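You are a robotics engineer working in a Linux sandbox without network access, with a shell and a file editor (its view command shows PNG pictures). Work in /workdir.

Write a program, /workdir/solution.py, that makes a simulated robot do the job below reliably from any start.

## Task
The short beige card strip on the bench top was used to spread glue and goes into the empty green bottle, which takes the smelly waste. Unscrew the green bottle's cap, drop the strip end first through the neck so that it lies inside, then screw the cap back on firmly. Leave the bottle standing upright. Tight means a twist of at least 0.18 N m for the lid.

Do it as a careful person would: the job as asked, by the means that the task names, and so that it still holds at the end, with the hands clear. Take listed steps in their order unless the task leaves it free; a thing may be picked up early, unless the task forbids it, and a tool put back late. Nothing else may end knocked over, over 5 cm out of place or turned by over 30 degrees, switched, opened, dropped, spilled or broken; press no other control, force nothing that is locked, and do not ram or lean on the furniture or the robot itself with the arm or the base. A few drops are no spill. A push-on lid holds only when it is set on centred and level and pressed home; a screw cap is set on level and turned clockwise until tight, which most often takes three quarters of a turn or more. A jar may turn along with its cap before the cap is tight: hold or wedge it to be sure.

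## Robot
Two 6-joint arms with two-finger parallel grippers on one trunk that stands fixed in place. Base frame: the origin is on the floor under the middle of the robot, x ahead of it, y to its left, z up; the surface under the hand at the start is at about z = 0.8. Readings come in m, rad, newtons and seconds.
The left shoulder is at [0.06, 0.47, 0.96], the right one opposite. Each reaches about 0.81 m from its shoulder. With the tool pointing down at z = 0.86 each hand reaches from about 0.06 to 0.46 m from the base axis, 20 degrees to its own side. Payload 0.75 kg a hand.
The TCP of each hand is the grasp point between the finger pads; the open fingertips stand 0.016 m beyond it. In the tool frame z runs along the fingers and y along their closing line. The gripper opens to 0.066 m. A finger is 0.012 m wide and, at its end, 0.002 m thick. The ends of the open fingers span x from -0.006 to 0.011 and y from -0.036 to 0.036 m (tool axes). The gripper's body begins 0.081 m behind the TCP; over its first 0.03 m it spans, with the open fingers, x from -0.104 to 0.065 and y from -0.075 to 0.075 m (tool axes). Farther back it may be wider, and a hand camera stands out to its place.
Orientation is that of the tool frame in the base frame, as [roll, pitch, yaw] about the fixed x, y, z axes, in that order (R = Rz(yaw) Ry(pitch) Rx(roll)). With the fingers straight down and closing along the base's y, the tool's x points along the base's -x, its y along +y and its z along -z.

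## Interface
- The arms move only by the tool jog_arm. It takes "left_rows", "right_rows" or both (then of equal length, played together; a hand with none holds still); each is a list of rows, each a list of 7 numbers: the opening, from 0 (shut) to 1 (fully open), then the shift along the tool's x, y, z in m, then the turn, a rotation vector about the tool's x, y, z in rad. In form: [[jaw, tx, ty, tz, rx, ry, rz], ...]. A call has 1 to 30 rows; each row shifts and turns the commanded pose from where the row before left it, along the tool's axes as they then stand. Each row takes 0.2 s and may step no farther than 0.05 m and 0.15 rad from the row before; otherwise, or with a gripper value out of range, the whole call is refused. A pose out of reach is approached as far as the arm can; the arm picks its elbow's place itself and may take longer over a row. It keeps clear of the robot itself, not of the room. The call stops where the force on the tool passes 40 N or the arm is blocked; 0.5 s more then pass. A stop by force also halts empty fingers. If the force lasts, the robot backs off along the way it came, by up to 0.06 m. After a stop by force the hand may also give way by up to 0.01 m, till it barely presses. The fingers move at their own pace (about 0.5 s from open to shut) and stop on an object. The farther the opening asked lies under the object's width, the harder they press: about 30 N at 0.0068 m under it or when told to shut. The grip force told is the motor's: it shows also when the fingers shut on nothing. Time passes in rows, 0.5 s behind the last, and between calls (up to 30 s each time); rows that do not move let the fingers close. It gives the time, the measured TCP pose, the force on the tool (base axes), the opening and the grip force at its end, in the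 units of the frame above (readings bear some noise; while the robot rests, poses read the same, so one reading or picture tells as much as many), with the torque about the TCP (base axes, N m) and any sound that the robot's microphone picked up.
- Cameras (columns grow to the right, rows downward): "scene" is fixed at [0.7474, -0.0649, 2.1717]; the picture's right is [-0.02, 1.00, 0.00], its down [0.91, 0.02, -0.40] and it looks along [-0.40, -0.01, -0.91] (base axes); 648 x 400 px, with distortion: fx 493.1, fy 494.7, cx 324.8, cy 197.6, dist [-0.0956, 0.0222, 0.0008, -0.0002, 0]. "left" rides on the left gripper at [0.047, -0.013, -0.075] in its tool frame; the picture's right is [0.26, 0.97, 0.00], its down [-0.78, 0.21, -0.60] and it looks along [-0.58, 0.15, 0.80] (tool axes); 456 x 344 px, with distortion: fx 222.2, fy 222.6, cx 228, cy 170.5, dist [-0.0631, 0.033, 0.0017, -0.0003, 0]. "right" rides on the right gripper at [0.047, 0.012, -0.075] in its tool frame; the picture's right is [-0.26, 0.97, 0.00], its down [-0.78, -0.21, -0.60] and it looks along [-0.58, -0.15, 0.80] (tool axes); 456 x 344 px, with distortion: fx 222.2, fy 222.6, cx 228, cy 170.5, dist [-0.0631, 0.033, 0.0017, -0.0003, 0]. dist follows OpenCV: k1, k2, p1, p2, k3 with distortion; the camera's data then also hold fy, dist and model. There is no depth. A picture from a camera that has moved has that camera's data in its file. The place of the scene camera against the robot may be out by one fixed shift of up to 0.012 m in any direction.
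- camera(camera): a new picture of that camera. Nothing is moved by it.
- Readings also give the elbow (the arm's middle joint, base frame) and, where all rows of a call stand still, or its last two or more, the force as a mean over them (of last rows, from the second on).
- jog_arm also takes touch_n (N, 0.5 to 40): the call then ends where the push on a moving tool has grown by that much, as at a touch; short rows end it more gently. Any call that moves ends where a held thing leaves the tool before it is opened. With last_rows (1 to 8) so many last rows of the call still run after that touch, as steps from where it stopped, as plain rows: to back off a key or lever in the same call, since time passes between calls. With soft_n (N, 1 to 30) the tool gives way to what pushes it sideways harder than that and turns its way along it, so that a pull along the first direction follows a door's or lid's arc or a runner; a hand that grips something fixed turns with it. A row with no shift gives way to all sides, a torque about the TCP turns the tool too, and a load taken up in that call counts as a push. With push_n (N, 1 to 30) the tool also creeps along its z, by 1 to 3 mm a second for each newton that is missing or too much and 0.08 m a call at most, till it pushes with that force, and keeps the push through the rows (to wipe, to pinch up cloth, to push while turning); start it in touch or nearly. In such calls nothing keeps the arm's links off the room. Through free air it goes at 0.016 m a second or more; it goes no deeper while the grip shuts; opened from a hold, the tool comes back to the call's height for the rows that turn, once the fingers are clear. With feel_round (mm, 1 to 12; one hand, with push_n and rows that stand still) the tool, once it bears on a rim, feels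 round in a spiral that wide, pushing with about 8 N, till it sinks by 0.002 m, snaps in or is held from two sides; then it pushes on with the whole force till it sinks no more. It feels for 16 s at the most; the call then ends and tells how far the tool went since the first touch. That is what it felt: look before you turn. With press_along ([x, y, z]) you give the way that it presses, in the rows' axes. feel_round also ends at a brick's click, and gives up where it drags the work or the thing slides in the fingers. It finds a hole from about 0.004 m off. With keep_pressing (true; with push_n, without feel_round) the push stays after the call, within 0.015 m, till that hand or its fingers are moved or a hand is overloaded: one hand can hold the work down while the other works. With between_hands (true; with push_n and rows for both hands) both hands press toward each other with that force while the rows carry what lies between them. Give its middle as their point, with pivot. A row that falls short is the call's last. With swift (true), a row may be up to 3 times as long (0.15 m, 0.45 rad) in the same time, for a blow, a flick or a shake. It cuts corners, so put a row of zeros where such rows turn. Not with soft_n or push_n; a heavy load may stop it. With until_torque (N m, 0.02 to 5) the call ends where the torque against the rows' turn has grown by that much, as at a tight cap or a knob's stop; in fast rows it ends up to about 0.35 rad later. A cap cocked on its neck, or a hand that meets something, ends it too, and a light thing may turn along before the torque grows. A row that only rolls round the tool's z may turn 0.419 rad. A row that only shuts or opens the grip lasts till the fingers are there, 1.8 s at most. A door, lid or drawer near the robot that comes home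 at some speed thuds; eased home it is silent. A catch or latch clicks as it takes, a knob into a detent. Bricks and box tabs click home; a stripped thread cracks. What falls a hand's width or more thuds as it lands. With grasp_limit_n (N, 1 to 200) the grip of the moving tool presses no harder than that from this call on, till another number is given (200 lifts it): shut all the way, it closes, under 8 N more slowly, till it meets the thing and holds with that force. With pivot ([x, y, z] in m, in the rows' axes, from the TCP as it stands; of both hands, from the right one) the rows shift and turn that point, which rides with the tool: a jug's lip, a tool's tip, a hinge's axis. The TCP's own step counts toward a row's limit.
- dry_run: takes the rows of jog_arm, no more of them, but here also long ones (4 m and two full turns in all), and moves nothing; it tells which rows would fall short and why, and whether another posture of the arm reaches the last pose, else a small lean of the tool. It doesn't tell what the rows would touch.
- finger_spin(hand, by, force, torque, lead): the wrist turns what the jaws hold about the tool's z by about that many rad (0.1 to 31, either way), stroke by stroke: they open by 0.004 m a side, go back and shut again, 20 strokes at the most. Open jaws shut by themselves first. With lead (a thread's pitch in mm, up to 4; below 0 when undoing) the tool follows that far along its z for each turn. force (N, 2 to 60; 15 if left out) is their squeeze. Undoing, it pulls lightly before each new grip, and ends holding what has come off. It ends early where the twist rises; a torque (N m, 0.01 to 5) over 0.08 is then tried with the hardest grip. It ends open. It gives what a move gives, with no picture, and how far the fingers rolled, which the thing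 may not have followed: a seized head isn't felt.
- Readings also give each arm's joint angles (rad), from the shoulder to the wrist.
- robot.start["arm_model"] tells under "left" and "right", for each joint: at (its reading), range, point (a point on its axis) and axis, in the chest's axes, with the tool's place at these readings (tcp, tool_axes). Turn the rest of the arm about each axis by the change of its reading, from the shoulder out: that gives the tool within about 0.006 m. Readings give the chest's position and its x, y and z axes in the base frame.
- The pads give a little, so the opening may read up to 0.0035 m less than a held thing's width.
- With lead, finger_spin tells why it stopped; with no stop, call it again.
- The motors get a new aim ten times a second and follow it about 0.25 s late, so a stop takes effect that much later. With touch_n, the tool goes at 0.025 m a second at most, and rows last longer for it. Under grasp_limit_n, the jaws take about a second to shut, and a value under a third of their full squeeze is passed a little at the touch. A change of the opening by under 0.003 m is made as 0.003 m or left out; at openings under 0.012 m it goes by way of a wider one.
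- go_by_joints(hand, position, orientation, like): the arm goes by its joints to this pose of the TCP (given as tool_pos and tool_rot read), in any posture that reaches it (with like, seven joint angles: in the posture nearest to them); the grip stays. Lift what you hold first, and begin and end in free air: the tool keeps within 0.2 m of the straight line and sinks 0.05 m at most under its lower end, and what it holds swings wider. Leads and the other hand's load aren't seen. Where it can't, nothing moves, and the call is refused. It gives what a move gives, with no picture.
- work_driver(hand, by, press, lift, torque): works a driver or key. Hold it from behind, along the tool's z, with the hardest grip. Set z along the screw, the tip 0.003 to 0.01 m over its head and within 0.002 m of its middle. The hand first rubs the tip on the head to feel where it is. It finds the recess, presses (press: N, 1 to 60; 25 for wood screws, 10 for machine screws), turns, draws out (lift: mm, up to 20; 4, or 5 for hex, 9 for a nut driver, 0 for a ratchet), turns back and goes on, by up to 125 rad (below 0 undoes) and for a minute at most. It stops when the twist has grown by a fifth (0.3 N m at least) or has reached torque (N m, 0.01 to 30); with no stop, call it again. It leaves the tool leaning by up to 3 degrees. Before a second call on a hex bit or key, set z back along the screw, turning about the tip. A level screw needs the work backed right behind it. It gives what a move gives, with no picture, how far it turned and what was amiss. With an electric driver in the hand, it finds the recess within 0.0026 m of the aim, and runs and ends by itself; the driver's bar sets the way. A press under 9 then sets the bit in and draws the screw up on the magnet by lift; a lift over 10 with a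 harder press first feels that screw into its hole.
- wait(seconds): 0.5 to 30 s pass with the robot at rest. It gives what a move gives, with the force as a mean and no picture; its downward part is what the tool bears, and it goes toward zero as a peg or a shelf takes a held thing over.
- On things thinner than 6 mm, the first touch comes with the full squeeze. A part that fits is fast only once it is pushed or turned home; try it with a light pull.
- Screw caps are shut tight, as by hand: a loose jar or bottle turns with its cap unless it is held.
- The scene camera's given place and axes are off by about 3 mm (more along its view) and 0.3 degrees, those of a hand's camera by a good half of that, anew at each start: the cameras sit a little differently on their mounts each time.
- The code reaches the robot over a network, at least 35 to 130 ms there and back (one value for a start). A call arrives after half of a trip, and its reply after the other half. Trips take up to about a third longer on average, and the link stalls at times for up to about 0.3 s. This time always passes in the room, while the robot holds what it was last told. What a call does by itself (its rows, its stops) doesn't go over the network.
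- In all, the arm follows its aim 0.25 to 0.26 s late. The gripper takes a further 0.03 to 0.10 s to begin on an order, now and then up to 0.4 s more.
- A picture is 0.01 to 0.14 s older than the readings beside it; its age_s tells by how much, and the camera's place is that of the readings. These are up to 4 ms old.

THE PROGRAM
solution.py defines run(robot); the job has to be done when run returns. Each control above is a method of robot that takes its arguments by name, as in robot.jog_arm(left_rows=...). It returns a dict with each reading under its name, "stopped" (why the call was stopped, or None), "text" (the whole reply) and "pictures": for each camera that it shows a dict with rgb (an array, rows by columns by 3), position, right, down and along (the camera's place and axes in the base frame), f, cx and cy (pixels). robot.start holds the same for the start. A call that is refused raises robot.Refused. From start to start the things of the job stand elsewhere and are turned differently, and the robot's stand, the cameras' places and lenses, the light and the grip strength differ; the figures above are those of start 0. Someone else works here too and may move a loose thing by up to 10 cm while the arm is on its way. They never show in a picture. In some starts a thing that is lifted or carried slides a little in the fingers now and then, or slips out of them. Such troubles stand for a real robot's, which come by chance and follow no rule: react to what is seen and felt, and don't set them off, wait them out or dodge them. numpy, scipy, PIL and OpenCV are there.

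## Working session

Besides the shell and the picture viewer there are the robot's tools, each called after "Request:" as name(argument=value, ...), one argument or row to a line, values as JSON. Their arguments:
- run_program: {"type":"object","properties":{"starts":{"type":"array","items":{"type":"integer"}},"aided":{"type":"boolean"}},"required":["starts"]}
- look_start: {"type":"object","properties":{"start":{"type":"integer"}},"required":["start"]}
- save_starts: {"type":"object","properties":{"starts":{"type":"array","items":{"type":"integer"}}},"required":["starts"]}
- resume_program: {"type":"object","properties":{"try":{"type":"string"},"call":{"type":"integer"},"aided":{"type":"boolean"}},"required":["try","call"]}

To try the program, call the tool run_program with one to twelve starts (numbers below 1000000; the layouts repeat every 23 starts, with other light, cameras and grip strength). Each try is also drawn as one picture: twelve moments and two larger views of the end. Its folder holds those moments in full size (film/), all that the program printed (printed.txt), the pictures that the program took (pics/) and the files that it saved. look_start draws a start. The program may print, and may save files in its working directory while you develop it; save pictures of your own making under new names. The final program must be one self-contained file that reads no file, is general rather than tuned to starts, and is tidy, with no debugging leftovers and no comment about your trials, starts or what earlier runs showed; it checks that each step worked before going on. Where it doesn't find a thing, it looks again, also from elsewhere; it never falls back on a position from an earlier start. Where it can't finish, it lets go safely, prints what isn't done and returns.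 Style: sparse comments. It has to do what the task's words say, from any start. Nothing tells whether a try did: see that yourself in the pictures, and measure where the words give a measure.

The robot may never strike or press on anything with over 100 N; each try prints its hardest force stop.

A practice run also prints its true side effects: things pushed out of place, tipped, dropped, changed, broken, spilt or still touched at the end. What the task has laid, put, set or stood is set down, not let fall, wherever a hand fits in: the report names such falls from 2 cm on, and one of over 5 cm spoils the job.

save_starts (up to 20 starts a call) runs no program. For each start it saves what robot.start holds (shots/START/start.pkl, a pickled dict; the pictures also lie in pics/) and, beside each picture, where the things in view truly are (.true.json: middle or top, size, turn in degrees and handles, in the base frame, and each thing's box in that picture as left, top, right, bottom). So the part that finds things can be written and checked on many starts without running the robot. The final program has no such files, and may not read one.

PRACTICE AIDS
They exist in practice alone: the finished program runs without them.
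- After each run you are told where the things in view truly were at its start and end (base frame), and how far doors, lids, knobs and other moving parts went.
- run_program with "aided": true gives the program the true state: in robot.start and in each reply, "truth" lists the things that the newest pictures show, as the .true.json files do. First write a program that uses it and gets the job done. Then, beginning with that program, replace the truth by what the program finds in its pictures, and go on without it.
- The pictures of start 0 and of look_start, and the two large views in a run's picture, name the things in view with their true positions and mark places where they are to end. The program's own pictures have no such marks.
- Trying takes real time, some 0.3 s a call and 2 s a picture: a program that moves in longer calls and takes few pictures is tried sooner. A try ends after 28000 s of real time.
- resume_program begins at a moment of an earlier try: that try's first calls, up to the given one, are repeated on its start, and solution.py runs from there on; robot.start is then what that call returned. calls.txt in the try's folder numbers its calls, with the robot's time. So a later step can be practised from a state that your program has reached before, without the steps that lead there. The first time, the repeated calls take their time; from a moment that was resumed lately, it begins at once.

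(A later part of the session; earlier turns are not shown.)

```bash
cd /workdir/src && cat e_job.py
```

```text
from d_hand import *

TIP = np.array([0.0075, 0, 0.016])
GRIP_Z, GRIP_TILT, CAP_GRIP, STROKE, LIFT, LEAN = 0.095, 1.42, 0.003, 2.8, 0.014, 0.5
CLUTTER_H, TORQUE, TRIES = 0.13, 0.3, 6
HELD_CAP = Load('cap', 0.031, 0.0, cap_outline, rims(CAP), -CAP_H * UP, CAP_GRIP * UP, np.diag([1, -1, -1]),
                [0.004, 0.001, 0.004, 0.01, 0.1])
Pinch = namedtuple('Pinch', 'hand along skew tilt')


def held_strip(plan):
    free, axes = 0.04 - 0.009 * np.tan(abs(plan.skew)), turn([0, plan.tilt - np.pi / 2, 0])
    corners = np.array(list(product((-0.001, 0.001), (-STRIP_W / 2, STRIP_W / 2), (free - STRIP_L, free))))
    return Load('strip', STRIP_W, plan.tilt, partial(strip_outline, free=free), corners, free * UP,
                TIP - 0.001 * axes[:, 0], axes, [0.001, 0.001, 0.003, 0.02, 0.1])


def pinch_pose(plan, middle, axis):
    axis = axis * np.sign(axis @ plan.along)
    R = tool_axes(bearing(axis) + plan.skew, plan.tilt)
    return middle - (0.015 - 0.009 * np.tan(abs(plan.skew))) * axis - R @ TIP, R


def from_bottle(points, foot):
    outside = apart(points, foot[..., None, :]) - np.interp(points[:, 2] - BENCH, *CAPPED.T)
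    above = points[:, 2] - BENCH - CAP_TOP
    return (np.hypot(outside.clip(0), above.clip(0)) + np.maximum(outside, above).clip(None, 0)).min(-1)


class Job:
    def __init__(self, robot):
        self.robot = Robot(robot)
        self.left, self.right = Hand(self.robot, 'left'), Hand(self.robot, 'right')
        self.bench = self.foot = self.home = self.strip = self.cap = None
        self.capped, self.tight, self.tried = True, True, []

    # Moving about

    def from_clutter(self, points):
        return np.maximum(self.bench.back - 0.01 - points[:, 0], points[:, 2] - BENCH - CLUTTER_H).min()

    def clearance(self, hand, q):
        points = hand.hull(q)
        room = points[:, 2].min() - BENCH
        if self.foot is not None:
            room = min(room, from_bottle(points, self.foot), self.from_clutter(points))
        return room

    def travel(self, hand, p, R, like=(0, 0, 0, 0, 1.0, 0)):
        """Takes a hand to a pose by its joints, drawn in on the way where that keeps it clearer."""
        start, goal = hand.joints(), hand.solve(p, R, like, margin=0.01)
        if goal is None:
            raise Setback(f'the {hand.side} hand cannot reach {p.round(3)}')
        first, last = (np.r_[q[0], -0.3, 1.5, q[3:]] for q in (start, goal))
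        routes = [[goal], [(start + last) / 2, goal], [(first + goal) / 2, goal], [first, last, goal]]

        def room(route):
            path = np.concatenate([np.linspace(a, b, 9)[1:] for a, b in zip([start] + route, route)])
            return min(0.03, *(self.clearance(hand, q) for q in path))

        note('  room', np.round([room(r) for r in routes], 3))  #D
        for q in max(routes, key=room):
            hand.swing(q)

    def leave(self, hand):
        """Takes a hand out of its work, opened unless it carries something."""
        way, hand.way_out = hand.way_out, None
        if not hand.holds():
            hand.load = None
        if way is not None:
            if not hand.load:
                hand.grip(hand.WIDEST)
            try:
                hand.line(hand.pose()[0] + way, step=0.012)
            except Setback:
                hand.nudge(way)

    def free_spot(self, hand):
        middle, sign = (self.bench.front + self.bench.back) / 2, np.sign(hand.shoulder[1])
        spots = grid([middle - 0.02], sign * np.arange(0.34, 0.49, 0.02))[0]
        others = [p for p in (self.foot, self.cap, self.strip and self.strip[0]) if p is not None]
        return max(spots, key=lambda p: min(0.2, *(apart(p, other) for other in others)))

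    def put_down(self, hand):
        load, place = hand.load, self.free_spot(hand)
        R = tool_axes(0, load.tilt)
        p = place - R @ (load.p + load.R @ load.tip)
        self.travel(hand, p + 0.08 * UP, R)
        hand.way_out = 0.08 * UP
        hand.move(p + 0.012 * UP, R, step=0.015)
        hand.touch_down(p, R)
        if load is HELD_CAP:
            self.cap = place
        hand.load = None
        self.leave(hand)

    def rest(self, hand):
        self.leave(hand)
        if hand.load:
            self.put_down(hand)
        place = np.array([0.27, 0.45 * np.sign(hand.shoulder[1]), 1.13])
        if norm(hand.pose()[0] - place) > 0.03:
            self.travel(hand, place, tool_axes(0))

    def clear_hands(self):
        self.rest(self.left)
        self.rest(self.right)

    # Finding things

    def overviews(self):
        """Views of the whole bench: the fixed camera's, then those of the hands."""
        self.clear_hands()
        view = self.robot.view('scene')
        self.bench = self.bench or Bench(view)
        yield view
        for hand in (self.left, self.right):
            for heading in -np.sign(hand.shoulder[1]) * np.array([0.3, 0.8, 1.2]):
                self.travel(hand, on_bench(hand.shoulder) + 0.36 * toward(heading) + 0.3 * UP, tool_axes(heading))
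                yield hand.look(self.bench)
            self.rest(hand)

    def find_bottle(self):
        for view in self.overviews():
            foot, cover = spot(view, CAPPED if self.capped else BODY, np.array([0.4, 0.1, BENCH]), 0.4)
            note('scene bottle', foot.round(4), round(cover, 2))  #D
            if cover > 0.7:
                self.foot = foot
                return
        raise Setback('no upright green bottle is in sight')

    def strip_on_bench(self, view):
        return strip_in(view, (self.bench.front - 0.02, -0.55), (self.bench.back + 0.07, 0.55))

    def find_strip(self):
        for view in self.overviews():
            self.strip = self.strip_on_bench(view)
            if self.strip:
                return
        raise Setback('the card strip is not in sight')

    def find_cap(self):
        for view in self.overviews():
            view.hide(self.foot + rims(BODY + [0, 0.012]))
            place, cover = spot(view, CAP, np.array([0.4, 0.1, BENCH]), 0.45)
            note('scene cap', place.round(4), round(cover, 2))  #D
            if cover > 0.7:
                self.cap = place
                return
        raise Setback('the cap is not in sight')

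    def see_bottle(self, hand, level=False):
        """Renews the bottle's place from a hand's picture. Gives the middle of its mouth."""
        view = hand.look(self.bench if level else None)
        outline = partial(bottle_outline, capped=self.capped)
        near, cover = spot(view, BODY, self.foot, 0.13)
        fits = [fit(view, outline, start, np.eye(3), [0.02, 0.02, 0.002, 0.01, 0.01]) for start in (near, self.foot)]
        foot, axes, quality = max(fits, key=lambda f: f[2])
        note('bottle', near.round(4), round(cover, 2), foot.round(4), (foot + RIM * axes[:, 2]).round(4), np.degrees(rotvec(axes)).round(1), np.round([f[2] for f in fits], 2), hasattr(view, 'dbg') and len(view.dbg['uv']))  #D
        keep('bottle', p=view.p, R=view.R, hidden=view.hidden, foot=foot, axes=axes, capped=self.capped, side=hand.side, before=self.foot, pose=hand.pose())  #D
        if quality < 0.5:
            raise Setback('the bottle is not where it was')
        moved = apart(foot, self.foot)
        self.foot = on_bench(foot + GRIP_Z * axes[:, 2])
        if moved > 0.035:
            raise Setback('the bottle has moved')
        return foot + RIM * axes[:, 2]

    def see_strip(self, hand, level=False):
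        middle, axis = self.strip
        found = strip_in(hand.look(self.bench if level else None), middle - 0.08, middle + 0.08)
        if not found or apart(found[0], middle) > 0.03 or abs(found[1] @ axis) < 0.97:
            raise Setback('the strip is not where it was')
        self.strip = found

    def see_cap(self, level=False):
        view = self.left.look(self.bench if level else None)
        view.hide(self.foot + rims(BODY + [0, 0.005]))
        near, cover = spot(view, CAP, self.cap, 0.04)
        top, _, quality = fit(view, cap_outline, near + CAP_H * UP, np.eye(3), [0.02, 0.02, 0.002, 0.01, 0.01])
        note('loose cap', near.round(4), round(cover, 2), top.round(4), round(quality, 2))  #D
        keep('cap', p=view.p, R=view.R, hidden=view.hidden, top=top)  #D
        self.cap = on_bench(top) if quality > 0.5 else None
        if self.cap is None:
            raise Setback('the cap is not where it was')

    # Planning

    def side_grip(self, foot, back=0.0):
        heading = self.right.heading(foot)
        return foot + GRIP_Z * UP - back * toward(heading), tool_axes(heading, GRIP_TILT)

    def can_hold(self, foot):
        return self.right.solve(*self.side_grip(foot, -0.005), margin=0.04) is not None

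    def drop_axes(self, hand, foot, tilt, lean=0.0):
        """The hand's axes that hang a strip, pinched with this tilt, end down and leaning in its own plane."""
        side = np.sign(hand.shoulder[1])
        heading = hand.heading(foot) + 0.25 * side
        return turn(side * lean * toward(heading)) @ tool_axes(heading, np.pi / 2 - tilt, np.pi)

    def can_drop(self, hand, foot, tilt):
        axes = (self.drop_axes(hand, foot, tilt, lean) for lean in (0, LEAN))
        return all(hand.solve(foot + (RIM + 0.06) * UP - R @ TIP, R) is not None for R in axes)

    def pinches(self):
        """The ways to pinch the strip, as (cost, plan, points that the hand takes up)."""
        middle, axis = self.strip
        for hand, end, skew, tilt in product((self.right, self.left), (1, -1), np.linspace(-0.75, 0.75, 11),
                                             (0.4, 0.52, 0.66, 0.8)):
            plan = Pinch(hand, end * axis, skew, tilt)
            p, R = pinch_pose(plan, middle, axis)
            postures = [hand.solve(p + shift, R, margin=0.04) for shift in (0 * UP, 0.07 * UP - 0.03 * R[:, 2])]
            if any(q is None or abs(q[4]) < 0.25 or abs(q[5]) > 2.9 for q in postures):
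                continue
            points = np.concatenate([hand.hull(q) for q in postures])
            cost = (skew / 0.4) ** 2 + ((tilt - 0.5) / 0.3) ** 2 + max(1 - self.from_clutter(points) / 0.015, 0) ** 2
            cost += 4 * (hand is self.left) + 3 * sum(norm(rotvec(R.T @ old)) < 0.2 for old in self.tried)
            yield cost, plan, points

    def plan(self, with_strip):
        """Where the bottle is to stand for both hands to work on it, and how to pinch the strip then."""
        spots = grid(np.arange(self.bench.front + 0.06, self.bench.back - 0.04, 0.02), np.arange(-0.1, 0.3, 0.02))
        spots = np.r_[[self.foot], spots.reshape(-1, 3)]
        reach = apart(spots, self.left.shoulder), apart(spots, self.right.shoulder)
        costs = 4 * apart(spots, self.foot) + (np.clip(reach[0] - 0.46, 0, 1) / 0.035) ** 2
        costs += (np.clip(reach[1] - 0.66, 0, 1) / 0.04) ** 2 + 1.5 * (np.arange(len(spots)) > 0)
        usable = (reach[0] < 0.505) & np.array([self.can_hold(spot) for spot in spots])
        for other in (self.cap, self.strip and self.strip[0]):
            if other is not None:
                usable[1:] &= apart(spots[1:], other) > 0.08
        spots, costs = spots[usable], costs[usable]
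        options = []
        if len(spots) and not with_strip:
            options.append((costs, None))
        elif len(spots):
            drops = cache(lambda hand, tilt: np.array([self.can_drop(hand, spot, tilt) for spot in spots]))
            for cost, plan, points in self.pinches():
                cramped = (1 - from_bottle(points, spots) / 0.04).clip(0) ** 2
                options.append((np.where(drops(plan.hand, plan.tilt), costs + cost + 12 * cramped, np.inf), plan))
        costs, plan = min(options, key=lambda option: option[0].min(), default=(np.array([np.inf]), None))
        note('plan', costs.min().round(1), plan and (plan.hand.side, plan.along.round(2), round(plan.skew, 2), plan.tilt), self.foot.round(3), len(spots) and spots[costs.argmin()].round(3))  #D
        if costs.min() > 25:
            raise Setback('the things are out of reach')
        return spots[costs.argmin()], plan

    # The bottle

    def reach_bottle(self):
        hand = self.right
        hand.grip(hand.WIDEST)
        for back, height, tilt in ((0.24, 0.24, 0.1), (0.16, 0.2, 0.5)):
            heading = hand.heading(self.foot)
            self.travel(hand, self.foot - back * toward(heading) + height * UP, tool_axes(heading, tilt))
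            self.see_bottle(hand, level=True)
        self.travel(hand, *self.side_grip(self.foot, 0.11), like=np.zeros(6))
        hand.way_out = -0.09 * toward(hand.heading(self.foot))
        for back in (0.075, 0.05, 0.027):
            self.see_bottle(hand)
            hand.settle(*self.side_grip(self.foot, back), within=0.0015)
        self.see_bottle(hand)
        hand.move(*self.side_grip(self.foot, -0.003), step=0.008)

    def hold_bottle(self):
        if self.right.way_out is None:
            self.reach_bottle()
        if self.right.grip(0) < 0.05:
            raise Setback('the fingers missed the bottle')
        self.home = self.foot if self.home is None else self.home

    def over_mouth(self, roll):
        """Brings the left hand, or the cap in it, over the bottle's mouth. Gives the mouth and the hand's axes."""
        hand = self.left
        heading = hand.heading(self.foot)
        R = tool_axes(heading, 0, roll)
        self.leave(hand)
        self.travel(hand, self.foot + 0.275 * UP, tool_axes(heading))
        self.see_bottle(hand, level=True)
        self.travel(hand, self.foot + 0.26 * UP, R)
        hand.way_out = 0.06 * UP
        mouth = self.see_bottle(hand, level=True)
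        hand.settle(mouth + (0.012 * UP - R @ hand.tip if hand.load else 0.03 * UP), R)
        return self.see_bottle(hand), R

    def grip_cap(self, roll):
        hand = self.left
        hand.grip(0.05)
        mouth, R = self.over_mouth(roll)
        hand.settle(mouth + (CAP_TOP - RIM + CAP_GRIP) * UP, R)
        if not 0.022 < hand.grip(0) < 0.037:
            raise Setback('the fingers missed the top of the bottle')
        self.home = self.foot if self.home is None else self.home

    def bring(self, goal):
        """Carries the bottle to a place and sets it down."""
        if apart(self.foot, goal) < 0.012:
            return
        if self.can_hold(self.foot) and self.can_hold(goal):
            hand = self.right
            self.rest(self.left)
            self.hold_bottle()
            swivel = turn((hand.heading(goal) - hand.heading(self.foot)) * UP)
        else:
            hand, swivel = self.left, np.eye(3)
            self.rest(self.right)
            self.grip_cap(0)
        gap, (p, R) = hand.gap(), hand.pose()
        end, self.foot = goal + swivel @ (p - self.foot), goal
        try:
            hand.move(p + LIFT * UP, R, step=0.004)
            hand.settle(p + LIFT * UP, R, within=0.002, tries=2)
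            hand.move(end + LIFT * UP, swivel @ R, step=0.01)
        finally:
            now, axes = hand.pose()
            hand.way_out = axes @ R.T @ hand.way_out
            if hand.gap() > gap - 0.006:
                hand.touch_down(now * LEVEL + p[2] * UP, axes)
        if hand.gap() < gap - 0.006:
            raise Setback('the bottle slipped')
        hand.grip(hand.WIDEST)
        if hand is self.left:
            self.rest(hand)

    # The cap

    def take_cap_off(self):
        hand = self.left
        self.hold_bottle()
        self.grip_cap(STROKE)
        self.tight = False
        stopped = hand.roll(-STROKE - hand.joints()[5], rise=0.003)
        if stopped:
            raise Setback(stopped)
        (p, R), low = hand.pose(), self.right.pose()[0]
        hand.move(p + 0.018 * UP, R, step=0.003)
        note('lift', hand.pose()[0] - p, self.right.pose()[0] - low, hand.gap())  #D
        if (hand.pose()[0] - p - self.right.pose()[0] + low)[2] < 0.011 or hand.gap() < 0.025:
            raise Setback('the cap is still on')
        self.capped, hand.load = False, HELD_CAP
        hand.look()

    def fetch_cap(self):
        hand, R = self.left, tool_axes(0)
        hand.grip(0.055)
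        self.travel(hand, self.cap + 0.15 * UP, R)
        hand.way_out = 0.08 * UP
        self.see_cap(level=True)
        hand.settle(self.cap + 0.045 * UP, R, within=0.002)
        self.see_cap()
        hand.settle(self.cap + (CAP_H + CAP_GRIP) * UP, R)
        hand.grip(0)
        hand.load, self.cap = HELD_CAP, None
        hand.move(hand.pose()[0] + 0.015 * UP, step=0.005)
        hand.look()

    def seat_cap(self):
        """Touches the cap down on the mouth, searching round where the camera puts it, till it sinks over the neck."""
        hand = self.left
        mouth, upright = self.over_mouth(-STROKE)
        offsets = grid(*[np.arange(-0.004, 0.0041, 0.00025)] * 2, 0).reshape(-1, 3)
        chance = (1 + (norm(offsets, axis=1) / 0.0015) ** 2) ** -3
        near = np.exp(-(apart(offsets[:, None], offsets) / 0.0012) ** 2)
        target = mouth
        for _ in range(15):
            R = turn(np.cross(upright @ hand.axis, UP)) @ upright
            aim = target + offsets[(near @ chance).argmax()] - R @ hand.tip
            hand.move(aim + 0.007 * UP, R, step=0.004)
            hand.settle(aim + 0.002 * UP, R, within=0.0005, tries=3)
            for depth, least in ((0.0025, 0.0013), (0.005, 0.003), (0.0085, 0.0055)):
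                hand.move(aim - depth * UP, R, step=0.002)
                mouth, (p, axes) = self.see_bottle(hand), hand.pose()
                brim = p + axes @ hand.tip + NECK_R * norm(np.cross(axes @ hand.axis, UP)) * UP
                sight = (mouth - hand.eye) / (mouth - hand.eye)[2]
                miss = brim - mouth - sight * (brim - mouth)[2]
                note('PECK', depth, (offsets[(near @ chance).argmax()] * 1e3).round(1), ((brim - mouth) * 1e3).round(1), (miss * 1e3).round(1), round((target[2] - brim[2]) * 1e3, 1), show())  #D
                if target[2] - brim[2] < least:
                    break
            else:
                self.capped, hand.load = True, None
                return mouth
            chance *= 1 - 0.9 / (1 + (apart(offsets, miss) / 0.001) ** 6)
            target = brim - miss
            target[2] = max(target[2], mouth[2] - 0.002)
            hand.move(p * LEVEL + (aim[2] + 0.005) * UP, step=0.003)
        raise Setback('the cap does not go over the neck')

    def tighten(self, mouth):
        hand, turned = self.left, 0.0
        for _ in range(3):
            hand.grip(0.042)
            hand.roll(-STROKE - hand.joints()[5])
            hand.settle(mouth + 0.009 * UP, tool_axes(hand.heading(mouth), 0, -STROKE))
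            if abs(hand.grip(0) - HELD_CAP.width) > 0.003:
                raise Setback('the fingers missed the cap')
            hand.move(hand.pose()[0] - 0.002 * UP)
            hand.look()  #D
            begin = hand.joints()[5]
            stopped = hand.roll(STROKE - begin, rise=-0.004, pace=0.2, until_torque=TORQUE)
            turned += hand.joints()[5] - begin
            hand.look(); note('TURNED', np.degrees(turned).round(), hand.read('torque'), self.right.read('torque'), show())  #D
            if stopped:
                break
        if 'torque' not in (stopped or '') or turned < 3.5:
            raise Setback(f'the cap is not tight after {np.degrees(turned):.0f} degrees')

    # The strip

    def pinch(self, plan):
        hand = plan.hand
        heading = hand.heading(self.strip[0])
        hand.grip(0.04)
        self.travel(hand, self.strip[0] - 0.17 * toward(heading) + 0.25 * UP, tool_axes(heading, 0.1))
        self.see_strip(hand, level=True)
        p, R = pinch_pose(plan, *self.strip)
        self.tried.append(R)
        self.travel(hand, p + 0.07 * UP - 0.03 * R[:, 2], R)
        hand.way_out = 0.08 * UP
        self.see_strip(hand, level=True)
        p, R = pinch_pose(plan, *self.strip)
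        hand.settle(p + 0.02 * UP - 0.02 * R[:, 2], R, within=0.002)
        self.see_strip(hand)
        p, R = pinch_pose(plan, *self.strip)
        hand.settle(p + 0.012 * UP, R)
        hand.touch_down(p, R)
        for _ in range(4):
            if hand.grip(0, 6) < STRIP_W + 0.0008:
                break
            hand.nudge(0.002 * UP)
        hand.load = held_strip(plan)
        if not hand.holds():
            raise Setback('the fingers missed the strip')
        hand.move(hand.pose()[0] + 0.02 * UP, step=0.005)
        self.leave(hand)
        hand.look()
        self.tried.pop()

    def insert(self, hand):
        """Hooks the strip's low corner into the mouth, leads it to the wall, straightens it and lets go."""
        side, tilt = np.sign(hand.shoulder[1]), hand.load.tilt
        ahead = unit(self.drop_axes(hand, self.foot, tilt)[:, 2] * LEVEL)
        across = side * np.cross(ahead, UP)

        def pose(aside, height, lean=LEAN, back=0.0):
            R = self.drop_axes(hand, self.foot, tilt, lean)
            corner = hand.tip + [0, side * STRIP_W / 2, 0]
            return mouth + aside * across + height * UP - back * ahead - R @ corner, R

        mouth = self.foot + RIM * UP
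        self.travel(hand, *pose(0.004, 0.03, back=0.11))
        mouth = self.see_bottle(hand, level=True)
        hand.way_out = 0.06 * UP - 0.02 * ahead
        hand.settle(*pose(0.004, 0.015, back=0.07), within=0.002)
        mouth = self.see_bottle(hand)
        hand.move(*pose(0.004, 0.018))
        hand.settle(*pose(0.004, 0.005))
        try: f = self.foot; self.see_bottle(hand); self.foot = f  #D
        except Setback as s: note('hover', s)  #D
        for way in ((0.004, -0.004), (0.011, -0.005), (0.012, -0.007, LEAN / 2), (0.012, -0.012, 0), (0.009, -0.02, 0)):
            hand.move(*pose(*way), step=0.003)
            p, R = hand.pose(); c = p + R @ (hand.tip + [0, side * STRIP_W / 2, 0]) - mouth; note('CORNER', way, np.round(np.array([c @ across, c[2], c @ ahead]) * 1e3, 1))  #D
            if way[0] == 0.011: hand.look()  #D
        hand.look()
        hand.grip(0.04)
        self.leave(hand)

    # The steps of the job

    def survey(self):
        self.find_bottle()
        self.find_strip()

    def unscrew(self):
        if self.capped:
            self.find_strip()
            self.bring(self.plan(True)[0])
            self.take_cap_off()
        self.clear_hands()

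    def drop_strip(self):
        self.find_strip()
        place, plan = self.plan(True)
        self.bring(place)
        self.leave(self.right)
        if plan.hand is self.left:
            self.rest(self.right)
        self.pinch(plan)
        self.insert(plan.hand)
        self.strip = self.strip_on_bench(next(self.overviews()))
        if self.strip:
            raise Setback('the strip fell beside the bottle')

    def screw_on(self):
        if not self.capped and self.cap is None:
            self.find_cap()
        self.bring(self.plan(False)[0])
        if self.capped:
            self.take_cap_off()
        else:
            self.hold_bottle()
            self.fetch_cap()
        self.tighten(self.seat_cap())
        self.tight = True
        self.leave(self.left)

    def put_back(self):
        self.bring(self.home)
        self.find_bottle()
        if apart(self.foot, self.home) > 0.04:
            raise Setback('the bottle is not in its place')

    def attempt(self, step):
        """Runs a step, and after a setback lets go, looks afresh and runs it again. Tells whether it worked."""
        for count in range(TRIES):
            note('=====', step.__name__, count)  #D
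            try:
                if count:
                    self.find_bottle()
                step()
                return True
            except Setback as setback:
                print(f'Setback in {step.__name__}: {setback}')
        return False


def run(robot):
    job = Job(robot)
    inside = job.attempt(job.survey) and job.attempt(job.unscrew) and job.attempt(job.drop_strip)
    closed = job.tight or job.attempt(job.screw_on)
    standing = job.home is None or job.attempt(job.put_back)
    clear = job.attempt(job.clear_hands)
    undone = [text for done, text in (
        (inside, 'the strip is not known to be in the bottle'), (closed, 'the cap is not on tight'),
        (standing, 'the bottle is not known to stand in its place'), (clear, 'the hands are not clear')) if not done]
    print('Not done: ' + '; '.join(undone) if undone else 'Done: the strip is in the bottle and the cap is on tight.')
```

```bash
cd /workdir/src && cat z_dev.py x6.py; cat /tmp/sec.sh /tmp/pics.py /tmp/tr.sh; ls /workdir /workdir/* | head -80
```

```text
import pickle, io, contextlib, traceback
REPLAY = None
LOG = None
def note(*a): print(*a)
class Log:
    def __init__(s, robot):
        s.r = robot; s.old = []; s.start = robot.start
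        if REPLAY:
            s.old = pickle.load(open('/workdir/runs/%s/log.pkl' % REPLAY[0], 'rb'))[:REPLAY[1] + 1]; s.start = s.old.pop(0)[2]
        s.items = [('start', {}, s.start)]; s.Refused = robot.Refused
    def __getattr__(s, name):
        f = getattr(s.r, name)
        def g(**k):
            if s.old:
                n, _, out = s.old.pop(0); assert n == name, (n, name)
                if not s.old: print('--- live ---')
            else: out = f(**k)
            s.items.append((name, k, out))
            if name == 'camera': print('  #%d pic %s' % (len(s.items) - 1, k['camera']), show())
            for l in out['text'].split('\n'):
                if 'sound' in l or 'hear' in l or 'microphone' in l: print('SOUND', l)
            return out
        return g
def truth(name):
    for it in LOG.items[::-1]:
        for t in it[2].get('truth', []):
            if t['name'] == name: return t
def show():
    ts = [t for t in LOG.items[-1][2].get('truth', []) if t['name'] in ('thinner bottle', 'lid', 'card strip')]
    return ' '.join('%s %s %d %d' % (t['name'][-3:], t['centre'], t['yaw'], t['tilt']) for t in ts)
def keep(tag, **k):
    KEPT.append((tag, len(LOG.items) - 1, k))
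KEPT = []
_run = run
def run(robot):
    global LOG
    np.set_printoptions(suppress=True, linewidth=200)
    LOG = Log(robot)
    with open('out.txt', 'w') as f, contextlib.redirect_stdout(f):
        try: _run(LOG)
        except Exception: print(traceback.format_exc())
    pickle.dump(LOG.items, open('log.pkl', 'wb')); pickle.dump(KEPT, open('kept.pkl', 'wb'))
    print(*[l[:200] for l in open('out.txt') if l.startswith(('Not done', 'Done', 'Traceback', 'SETBACK', 'Setback', 'SOUND', 'TURNED'))][:14])


def screw_on(self):
    try: _screw_on(self)
    except Setback as s: raise SystemError(s)


def _screw_on(self):
    self.bring(self.plan(False)[0])
    self.hold_bottle()
    self.fetch_cap()
    hand = self.left
    tip = hand.tip
    hand.load = None
    hand.holds = lambda: True
    hand.way_out = None
    heading = hand.heading(self.foot)
    level = tool_axes(heading, 0, -2.4)
    hand.move(hand.pose()[0] + 0.08 * UP)
    self.travel(hand, self.foot + 0.275 * UP, tool_axes(heading))
    hand.look(self.bench)
    self.travel(hand, self.foot + 0.26 * UP, level)
    hand.load = HELD_CAP
    mouth = self.see_bottle(hand, level=True)
    hand.settle(mouth + 0.012 * UP - level @ tip, level)
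    mouth = self.see_bottle(hand)
    note('AT tip', tip)
    aside = level[:, 1]
    ahead = np.cross(aside, UP)
    def tell(tag):
        hand.look()
        p, R = hand.pose(); c = p + R @ tip - mouth
        note('AT', tag, np.round(np.array([c @ ahead, c @ aside, c[2]]) * 1e3, 1), show(), hand.read('wrist_force'))
    for ex, ey, ez in ((0, 0, 0), (2, 0, 0), (-2, 0, 0), (0, 2, 0), (0, -2, 0), (3, 2, 2), (-3, -2, -2), (0, 0, 0)):
        note('TRIAL', ex, ey, ez)
        err = (ex * ahead + ey * aside + ez * UP) / 1000
        def pose(d, h, lean):
            R = turn(lean * np.cross(UP, aside)) @ level
            return mouth + err + d * aside + h * UP - R @ tip, R
        def height():
            p, R = hand.pose()
            return (p + R @ tip - mouth - err)[2]
        hand.move(*pose(0.004, 0.014, 0.35))
        hand.settle(*pose(0.004, 0.008, 0.35), tries=2)
        hand.move(*pose(0.004, -0.001, 0.35), step=0.002)
        hand.play([np.zeros(6)] * 4, push_n=2, press_along=list(hand.pose()[1].T @ -UP))
        tell('landed')
        hand.line(*pose(-0.003, height(), 0.35), step=0.0015, push_n=2, press_along=list(hand.pose()[1].T @ -UP))
        tell('slid')
        hand.line(*pose(-0.002, height(), 0), step=0.0015, push_n=2)
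        tell('level')
        hand.roll(0.6, pace=0.1, push_n=3)
        tell('turned')
        hand.move(hand.pose()[0] + 0.004 * UP)
        hand.roll(-0.95, rise=0.006, pace=0.07, until_torque=0.12)
        hand.move(hand.pose()[0] + 0.014 * UP, step=0.003)
        hand.move(*pose(0, 0.014, 0))
        mouth = self.see_bottle(hand)
    raise SystemError('enough')


Job.screw_on = screw_on
#!/bin/bash
# sec.sh run from to
awk -v a="$2" -v b="$3" '$0 ~ "===== "a {on=1} $0 ~ "===== "b {on=0} on' /workdir/runs/$1/out.txt | grep -v "${4:-^  [lr] t\|level innov\|  room}" | sed 's/np.float64//g; s/array//g; s/  */ /g' | cut -c1-200
import sys; sys.path.insert(0,'/workdir/src')
from dv import *
ims=[]
for a in sys.argv[1:]:
    if '_' in a: log=load(a); run=a; continue
    i=int(a); v=View(list(log[i][2]['pictures'].values())[0])
    im=big(v,1); im=cv2.resize(im,(570,430),interpolation=cv2.INTER_CUBIC)
    ims.append(label(im,run+' '+a))
sheet(ims,3)
grep 'TRIAL\|^AT\|held cap\|Trace\|Error\|STOP' /workdir/runs/$1/out.txt | sed 's/rip \[.*lid/lid/; s/  */ /g' | tail -n +5 | awk '/held cap/{h=$0; next} {print $0 " | " h; h=""}' | sed 's/held cap//'
/workdir/solution.py

/workdir:
dev
pics
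runs
shots
solution.py
src
start0

/workdir/dev:
base.py
bench.py
cal.pkl
e1.py
e2.py
e3.py
e4.py
e5.py
fit.py
hand.py
mk.sh
mont.py
strip.py
t1.py
t2.py
t3.py
t4.py
t5.py
t6.py
vis.py
wrap.py

/workdir/pics:

/workdir/runs:
003_start0
004_start0
005_start16
006_start0
007_start10
007_start12
007_start15
007_start9
008_start19
009_start19
010_start19
011_start20
012_start20
013_start20
014_start20
015_start3
016_start12
016_start20
016_start3
017_start12
017_start20
018_start20
019_start20
020_start20
021_start20
022_start20
026_start12
026_start20
027_start11
027_start13
027_start21
027_start6
027_start7
027_start8
028_start11
029_start11
030_start11
031_start11
032_start11

/workdir/shots:
0
1
```

```bash
cd /workdir; sh /tmp/tr.sh 032_start11 | cut -c1-200; cat src/dv.py; ls runs/027_start11; cat shots/6/pics/*scene.true.json | head -60
```

```text
AT tip [-0.00002731 0.00030877 0.01803615] | 
TRIAL 0 0 0 | 
AT landed [ 0.4 3.3 -3. ] tle [0.357, 0.114, 0.901] 169 0 lid [0.349, 0.114, 1.008] 107 20 [0.8 0.1 8.8] |  [-1.2 -1.1 0.2] [-0. -2.4 0. ] 0.69
AT slid [-1.7 -3.4 -3.5] tle [0.359, 0.113, 0.902] 168 1 lid [0.356, 0.112, 1.007] 107 20 [-2.2 2.3 11. ] |  [-0. -1. 1.8] [-0. -4.5 -0. ] 0.74
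AT level [ 0.1 -1.8 -10.4] tle [0.357, 0.114, 0.902] 169 0 lid [0.358, 0.114, 1.002] 108 1 [-9.6 9.7 0.9] |  [-0.4 -1.2 0.8] [-0.1 1.2 0. ] 0.91
AT turned [ 0.2 -1.8 -10.7] tle [0.358, 0.114, 0.902] 169 1 lid [0.359, 0.113, 1.001] 75 1 [-6.1 5.4 4.3] |  [-0.2 -0.8 1. ] [-0. 1.3 0. ] 0.8
TRIAL 2 0 0 |  [-0.8 -1.2 1.2] [-0.1 -3.1 -0. ] 0.78
AT landed [ 0.8 2.9 -4.2] tle [0.356, 0.114, 0.902] 169 0 lid [0.349, 0.115, 1.008] 107 20 [ 2.7 -6.5 10.9] |  [-1.3 -1.3 1.1] [-0. -2.9 0. ] 0.67
AT slid [ 0.1 -0.3 -4.3] tle [0.357, 0.114, 0.902] 169 1 lid [0.353, 0.114, 1.007] 107 20 [-4.7 0.7 10.7] |  [-0.8 -0.8 1.4] [-0. -3.4 0. ] 0.78
AT level [ 0.6 -2.3 -10.9] tle [0.357, 0.114, 0.902] 169 1 lid [0.358, 0.115, 1.002] 109 1 [-10.2 6.8 5.6] |  [-0.4 -0.9 1.2] [-0.1 1.6 0. ] 0.98
AT turned [ 0.8 -2.3 -11.2] tle [0.358, 0.114, 0.902] 169 1 lid [0.36, 0.114, 1.001] 75 1 [-12.9 11.3 1.9] |  [-0.1 -0.7 1.5] [-0.1 1.2 -0. ] 0.87
TRIAL -2 0 0 |  [-0.9 -1.3 1.6] [-0.2 -3.4 0. ] 0.82
AT landed [-2.4 4.9 -2.5] tle [0.357, 0.115, 0.902] 169 1 lid [0.349, 0.114, 1.011] 107 19 [ 8. -13.3 4.8] |  [-1.1 -0.9 1.3] [-0.1 -2.9 0. ] 0.72
AT slid [-4.2 -1.3 -5.8] tle [0.359, 0.113, 0.902] 168 2 lid [0.354, 0.111, 1.008] 112 21 [-8.2 6.1 9.9] |  [ 1.5 -1.2 2.3] [-0.1 9.6 -0. ] 0.75
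AT level [-5. -1. -1.8] tle [0.359, 0.113, 0.902] 168 2 lid [0.358, 0.11, 1.012] 110 8 [-14.3 10.7 9.9] |  [ 3.5 -0.1 4.3] [-0. 9.2 -0. ] 0.66
AT turned [ -2. -3.3 -11.1] tle [0.359, 0.113, 0.902] 168 1 lid [0.361, 0.113, 1.003] 76 6 [-3.2 1.5 12.7] |  [ 1.1 -0.7 2.2] [-0. 6.9 -0. ] 0.85
TRIAL 0 2 0 |  [ 0.2 -1.3 2.1] [-0.1 2.9 0. ] 0.78
AT landed [-0.9 5.8 -4.5] tle [0.357, 0.113, 0.902] 169 1 lid [0.349, 0.113, 1.009] 111 20 [ 2.9 -5.7 8.6] |  [ 0.8 -1.1 2.7] [-0.1 1.7 -0. ] 0.66
AT slid [-2.2 0.5 -5.3] tle [0.359, 0.113, 0.902] 169 1 lid [0.354, 0.112, 1.008] 111 21 [-4.4 0. 10. ] |  [-0.1 -0.8 2. ] [ 0. 2.7 -0. ] 0.8
AT level [-1.7 0.3 -1. ] tle [0.359, 0.113, 0.902] 169 1 lid [0.358, 0.112, 1.012] 110 5 [-12.5 9.2 12. ] |  [-0.1 -1.3 1.8] [-0.1 2.9 0. ] 0.72
AT turned [ 0.7 -0.8 -10.4] tle [0.358, 0.113, 0.902] 169 1 lid [0.36, 0.114, 1.003] 77 4 [-0.9 -1.2 9.7] |  [ 0.8 -0.9 1.7] [-0.1 5.9 0. ] 0.91
TRIAL 0 -2 0 |  [-0.1 -1.1 2.2] [-0.1 1.6 0. ] 0.76
AT landed [-0.6 1.8 -5.8] tle [0.357, 0.114, 0.902] 169 1 lid [0.352, 0.114, 1.008] 111 21 [ 4. -6.2 8.5] |  [ 0.5 -0.8 3.1] [-0.1 -0. 0. ] 0.81
AT slid [-1. -4.1 -8.9] tle [0.358, 0.113, 0.902] 169 1 lid [0.358, 0.113, 1.005] 111 20 [-2.9 1.9 8.6] |  [-0.1 -1.2 2.2] [-0.1 1.5 0. ] 0.96
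AT level [ -2.1 -2.5 -12.4] tle [0.359, 0.113, 0.902] 169 1 lid [0.361, 0.113, 1.002] 110 1 [-12.7 11.9 3.6] |  [-0.7 -0.8 1.9] [-0.1 1.6 -0. ] 0.92
AT turned [ -2.1 -2.1 -12.7] tle [0.359, 0.112, 0.902] 168 1 lid [0.361, 0.112, 1.001] 76 1 [-12.3 11.2 1.3] |  [-0.4 -0.8 2.1] [-0.1 1.4 -0. ] 0.91
TRIAL 3 2 2 |  [-1.1 -1.5 2.3] [-0.2 -3.1 -0. ] 0.87
AT landed [ 3.1 5.7 -0.3] tle [0.357, 0.113, 0.902] 169 1 lid [0.349, 0.117, 1.014] 109 19 [ 9.2 -14.8 4.4] |  [-1.1 -1.2 2. ] [-0.1 -3. 0. ] 0.69
AT slid [ 0.3 2.3 -5.7] tle [0.358, 0.113, 0.902] 169 1 lid [0.352, 0.114, 1.008] 109 19 [-7.4 6.3 6.3] |  [-1.4 -1.4 1.7] [-0.1 -2.6 0. ] 0.67
AT level [-0.4 0.9 -1.6] tle [0.359, 0.112, 0.902] 168 2 lid [0.357, 0.114, 1.012] 110 2 [-15.1 11. 9.3] |  [-1. -0.8 2.1] [-0.2 -3.1 0. ] 0.79
AT turned [ 5.6 -6.1 -1.9] tle [0.361, 0.111, 0.902] 168 2 lid [0.365, 0.118, 1.012] 77 1 [ 5.1 -5.5 24.3] |  [-0.6 -0.8 2.1] [-0.1 -2.8 -0. ] 0.7
TRIAL -3 -2 -2 |  [-1.1 -1.4 2.3] [-0.1 -3.1 0. ] 0.84
AT landed [-1.7 0.9 -4.4] tle [0.358, 0.113, 0.902] 169 1 lid [0.354, 0.113, 1.01] 109 19 [ 2.5 -3.9 8. ] |  [-0.5 -0.7 2.8] [-0.1 -4.2 -0. ] 0.77
AT slid [-2.6 -5.7 -8.2] tle [0.359, 0.112, 0.902] 168 2 lid [0.36, 0.112, 1.006] 109 19 [-4.7 3.7 6.7] |  [-0.8 -1.1 2. ] [-0.1 -3.1 -0. ] 0.96
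AT level [ -4.2 -3.9 -12.6] tle [0.36, 0.111, 0.902] 168 1 lid [0.362, 0.111, 1.002] 110 1 [-7.7 7.1 3.8] |  [-0.3 -1.2 1.9] [-0.1 1.9 0. ] 0.87
AT turned [ -4.4 -3.3 -13. ] tle [0.361, 0.111, 0.902] 168 1 lid [0.362, 0.11, 1.001] 76 1 [-7.9 9.2 3.3] |  [-0.1 -0.6 1.6] [-0.1 2. -0. ] 0.92
TRIAL 0 0 0 |  [-1. -1.1 2.3] [-0.2 -2.4 -0. ] 0.81
AT landed [ 0.3 1.6 -4.2] tle [0.358, 0.113, 0.902] 169 1 lid [0.353, 0.112, 1.009] 109 19 [ 3. -4.1 9.3] |  [ 0.1 -0.7 4. ] [-0.1 -4.5 -0. ] 0.75
AT slid [ 0.6 -2.8 -8.6] tle [0.358, 0.112, 0.902] 169 1 lid [0.357, 0.112, 1.004] 110 19 [-4.8 6.7 3. ] |  [-0.9 -1.3 2.5] [-0.1 -2.7 -0. ] 0.93
AT level [ -1.3 -2.5 -11.9] tle [0.36, 0.112, 0.902] 168 1 lid [0.361, 0.111, 1.002] 111 1 [-8.8 8. 4.6] |  [-0.3 -1.1 2.3] [-0.1 2.3 0. ] 0.95
AT turned [ -1.1 -2. -12.3] tle [0.36, 0.111, 0.902] 168 1 lid [0.361, 0.11, 1.001] 77 1 [ 4.4 -6.1 19.7] |  [-0.4 -0.6 2.1] [-0.1 2.3 0. ] 0.85
Traceback (most recent call last): |  [-0.9 -1.1 2.8] [-0.2 -1.7 0. ] 0.77
SystemError: enough | 
import pickle, json, sys, glob, builtins
builtins.note = print
from d_hand import *
np.set_printoptions(suppress=True, linewidth=200)
def load(run): return pickle.load(open(glob.glob(f'/workdir/runs/{run}*/log.pkl')[0], 'rb'))
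def kept(run): return pickle.load(open(glob.glob(f'/workdir/runs/{run}*/kept.pkl')[0], 'rb'))
def reading(log, i): return [x[2] for x in log[:i + 1] if 'left_tool_pos' in x[2]][-1]
def tool(o, side): return np.array(o[side + '_tool_pos']), Rotation.from_euler('xyz', o[side + '_tool_rot']).as_matrix()
def big(v, s=2, gamma=0.8): return cv2.resize(((v.rgb[..., ::-1] / 255) ** gamma * 255).astype(np.uint8), None, fx=s, fy=s, interpolation=cv2.INTER_CUBIC)
def px(u, s): return tuple(np.round((u + .5) * s - .5).astype(int).tolist())
def draw(v, s=2):
    im = big(v, s)
    for u, g in zip(v.dbg['uv'], v.dbg['good']): cv2.circle(im, px(u, s), 1, (255, 0, 255) if g else (0, 0, 255), -1)
    return im
def sheet(ims, cols, out='/tmp/m.png'):
    ims = list(ims)
    while len(ims) % cols: ims.append(ims[0] * 0)
    cv2.imwrite(out, np.vstack([np.hstack(ims[i:i + cols]) for i in range(0, len(ims), cols)]))
def views(run, tag):
    log = load(run)
    for t, i, k in kept(run):
        if t != tag: continue
        v = View(list(log[i][2]['pictures'].values())[0]); v.p, v.R, v.hidden = k['p'], k['R'], k['hidden']
        yield i, v, k
def label(im, text):
    cv2.putText(im, text, (5, 20), 0, 0.6, (0, 255, 255), 2); return im
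calls.txt
film
film.png
kept.pkl
log.pkl
out.txt
pics
printed.txt
solution.py
{"time_s": 0.0, "things": [{"name": "thinner bottle", "centre": [0.302, 0.038, 0.901], "size": [0.06, 0.06, 0.203], "yaw": 172.0, "tilt": 0, "foot_top_z": [0.8, 1.003], "box": [320, 251, 352, 283]}, {"name": "card strip", "centre": [0.447, -0.084, 0.801], "size": [0.05, 0.018, 0.002], "yaw": -80.0, "tilt": 0, "foot_top_z": [0.8, 0.802], "box": [243, 303, 267, 317]}, {"name": "lid", "centre": [0.302, 0.038, 0.998], "size": [0.033, 0.033, 0.016], "yaw": 172.0, "tilt": 0, "foot_top_z": [0.99, 1.006], "box": [327, 256, 347, 276]}, {"name": "lasting margin", "centre": [0.521, -0.202, 0.901], "corners": [[0.59, -0.231, 0.898], [0.59, -0.162, 0.898], [0.472, -0.178, 0.915], [0.472, -0.231, 0.895]], "top_z": 0.917, "own_corners": [[0.59, -0.163, 0.887], [0.472, -0.178, 0.915], [0.472, -0.231, 0.916], [0.59, -0.23, 0.887]], "lies_open": 0.49, "box": [145, 295, 201, 368]}, {"name": "lasting margin", "centre": [0.521, -0.348, 0.9], "corners": [[0.59, -0.388, 0.898], [0.59, -0.319, 0.898], [0.472, -0.319, 0.894], [0.472, -0.372, 0.914]], "top_z": 0.917, "own_corners": [[0.59, -0.32, 0.887], [0.472, -0.319, 0.914], [0.472, -0.372, 0.914], [0.59, -0.387, 0.887]], "lies_open": 0.44, "box": [75, 266, 137, 336]}]}
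```

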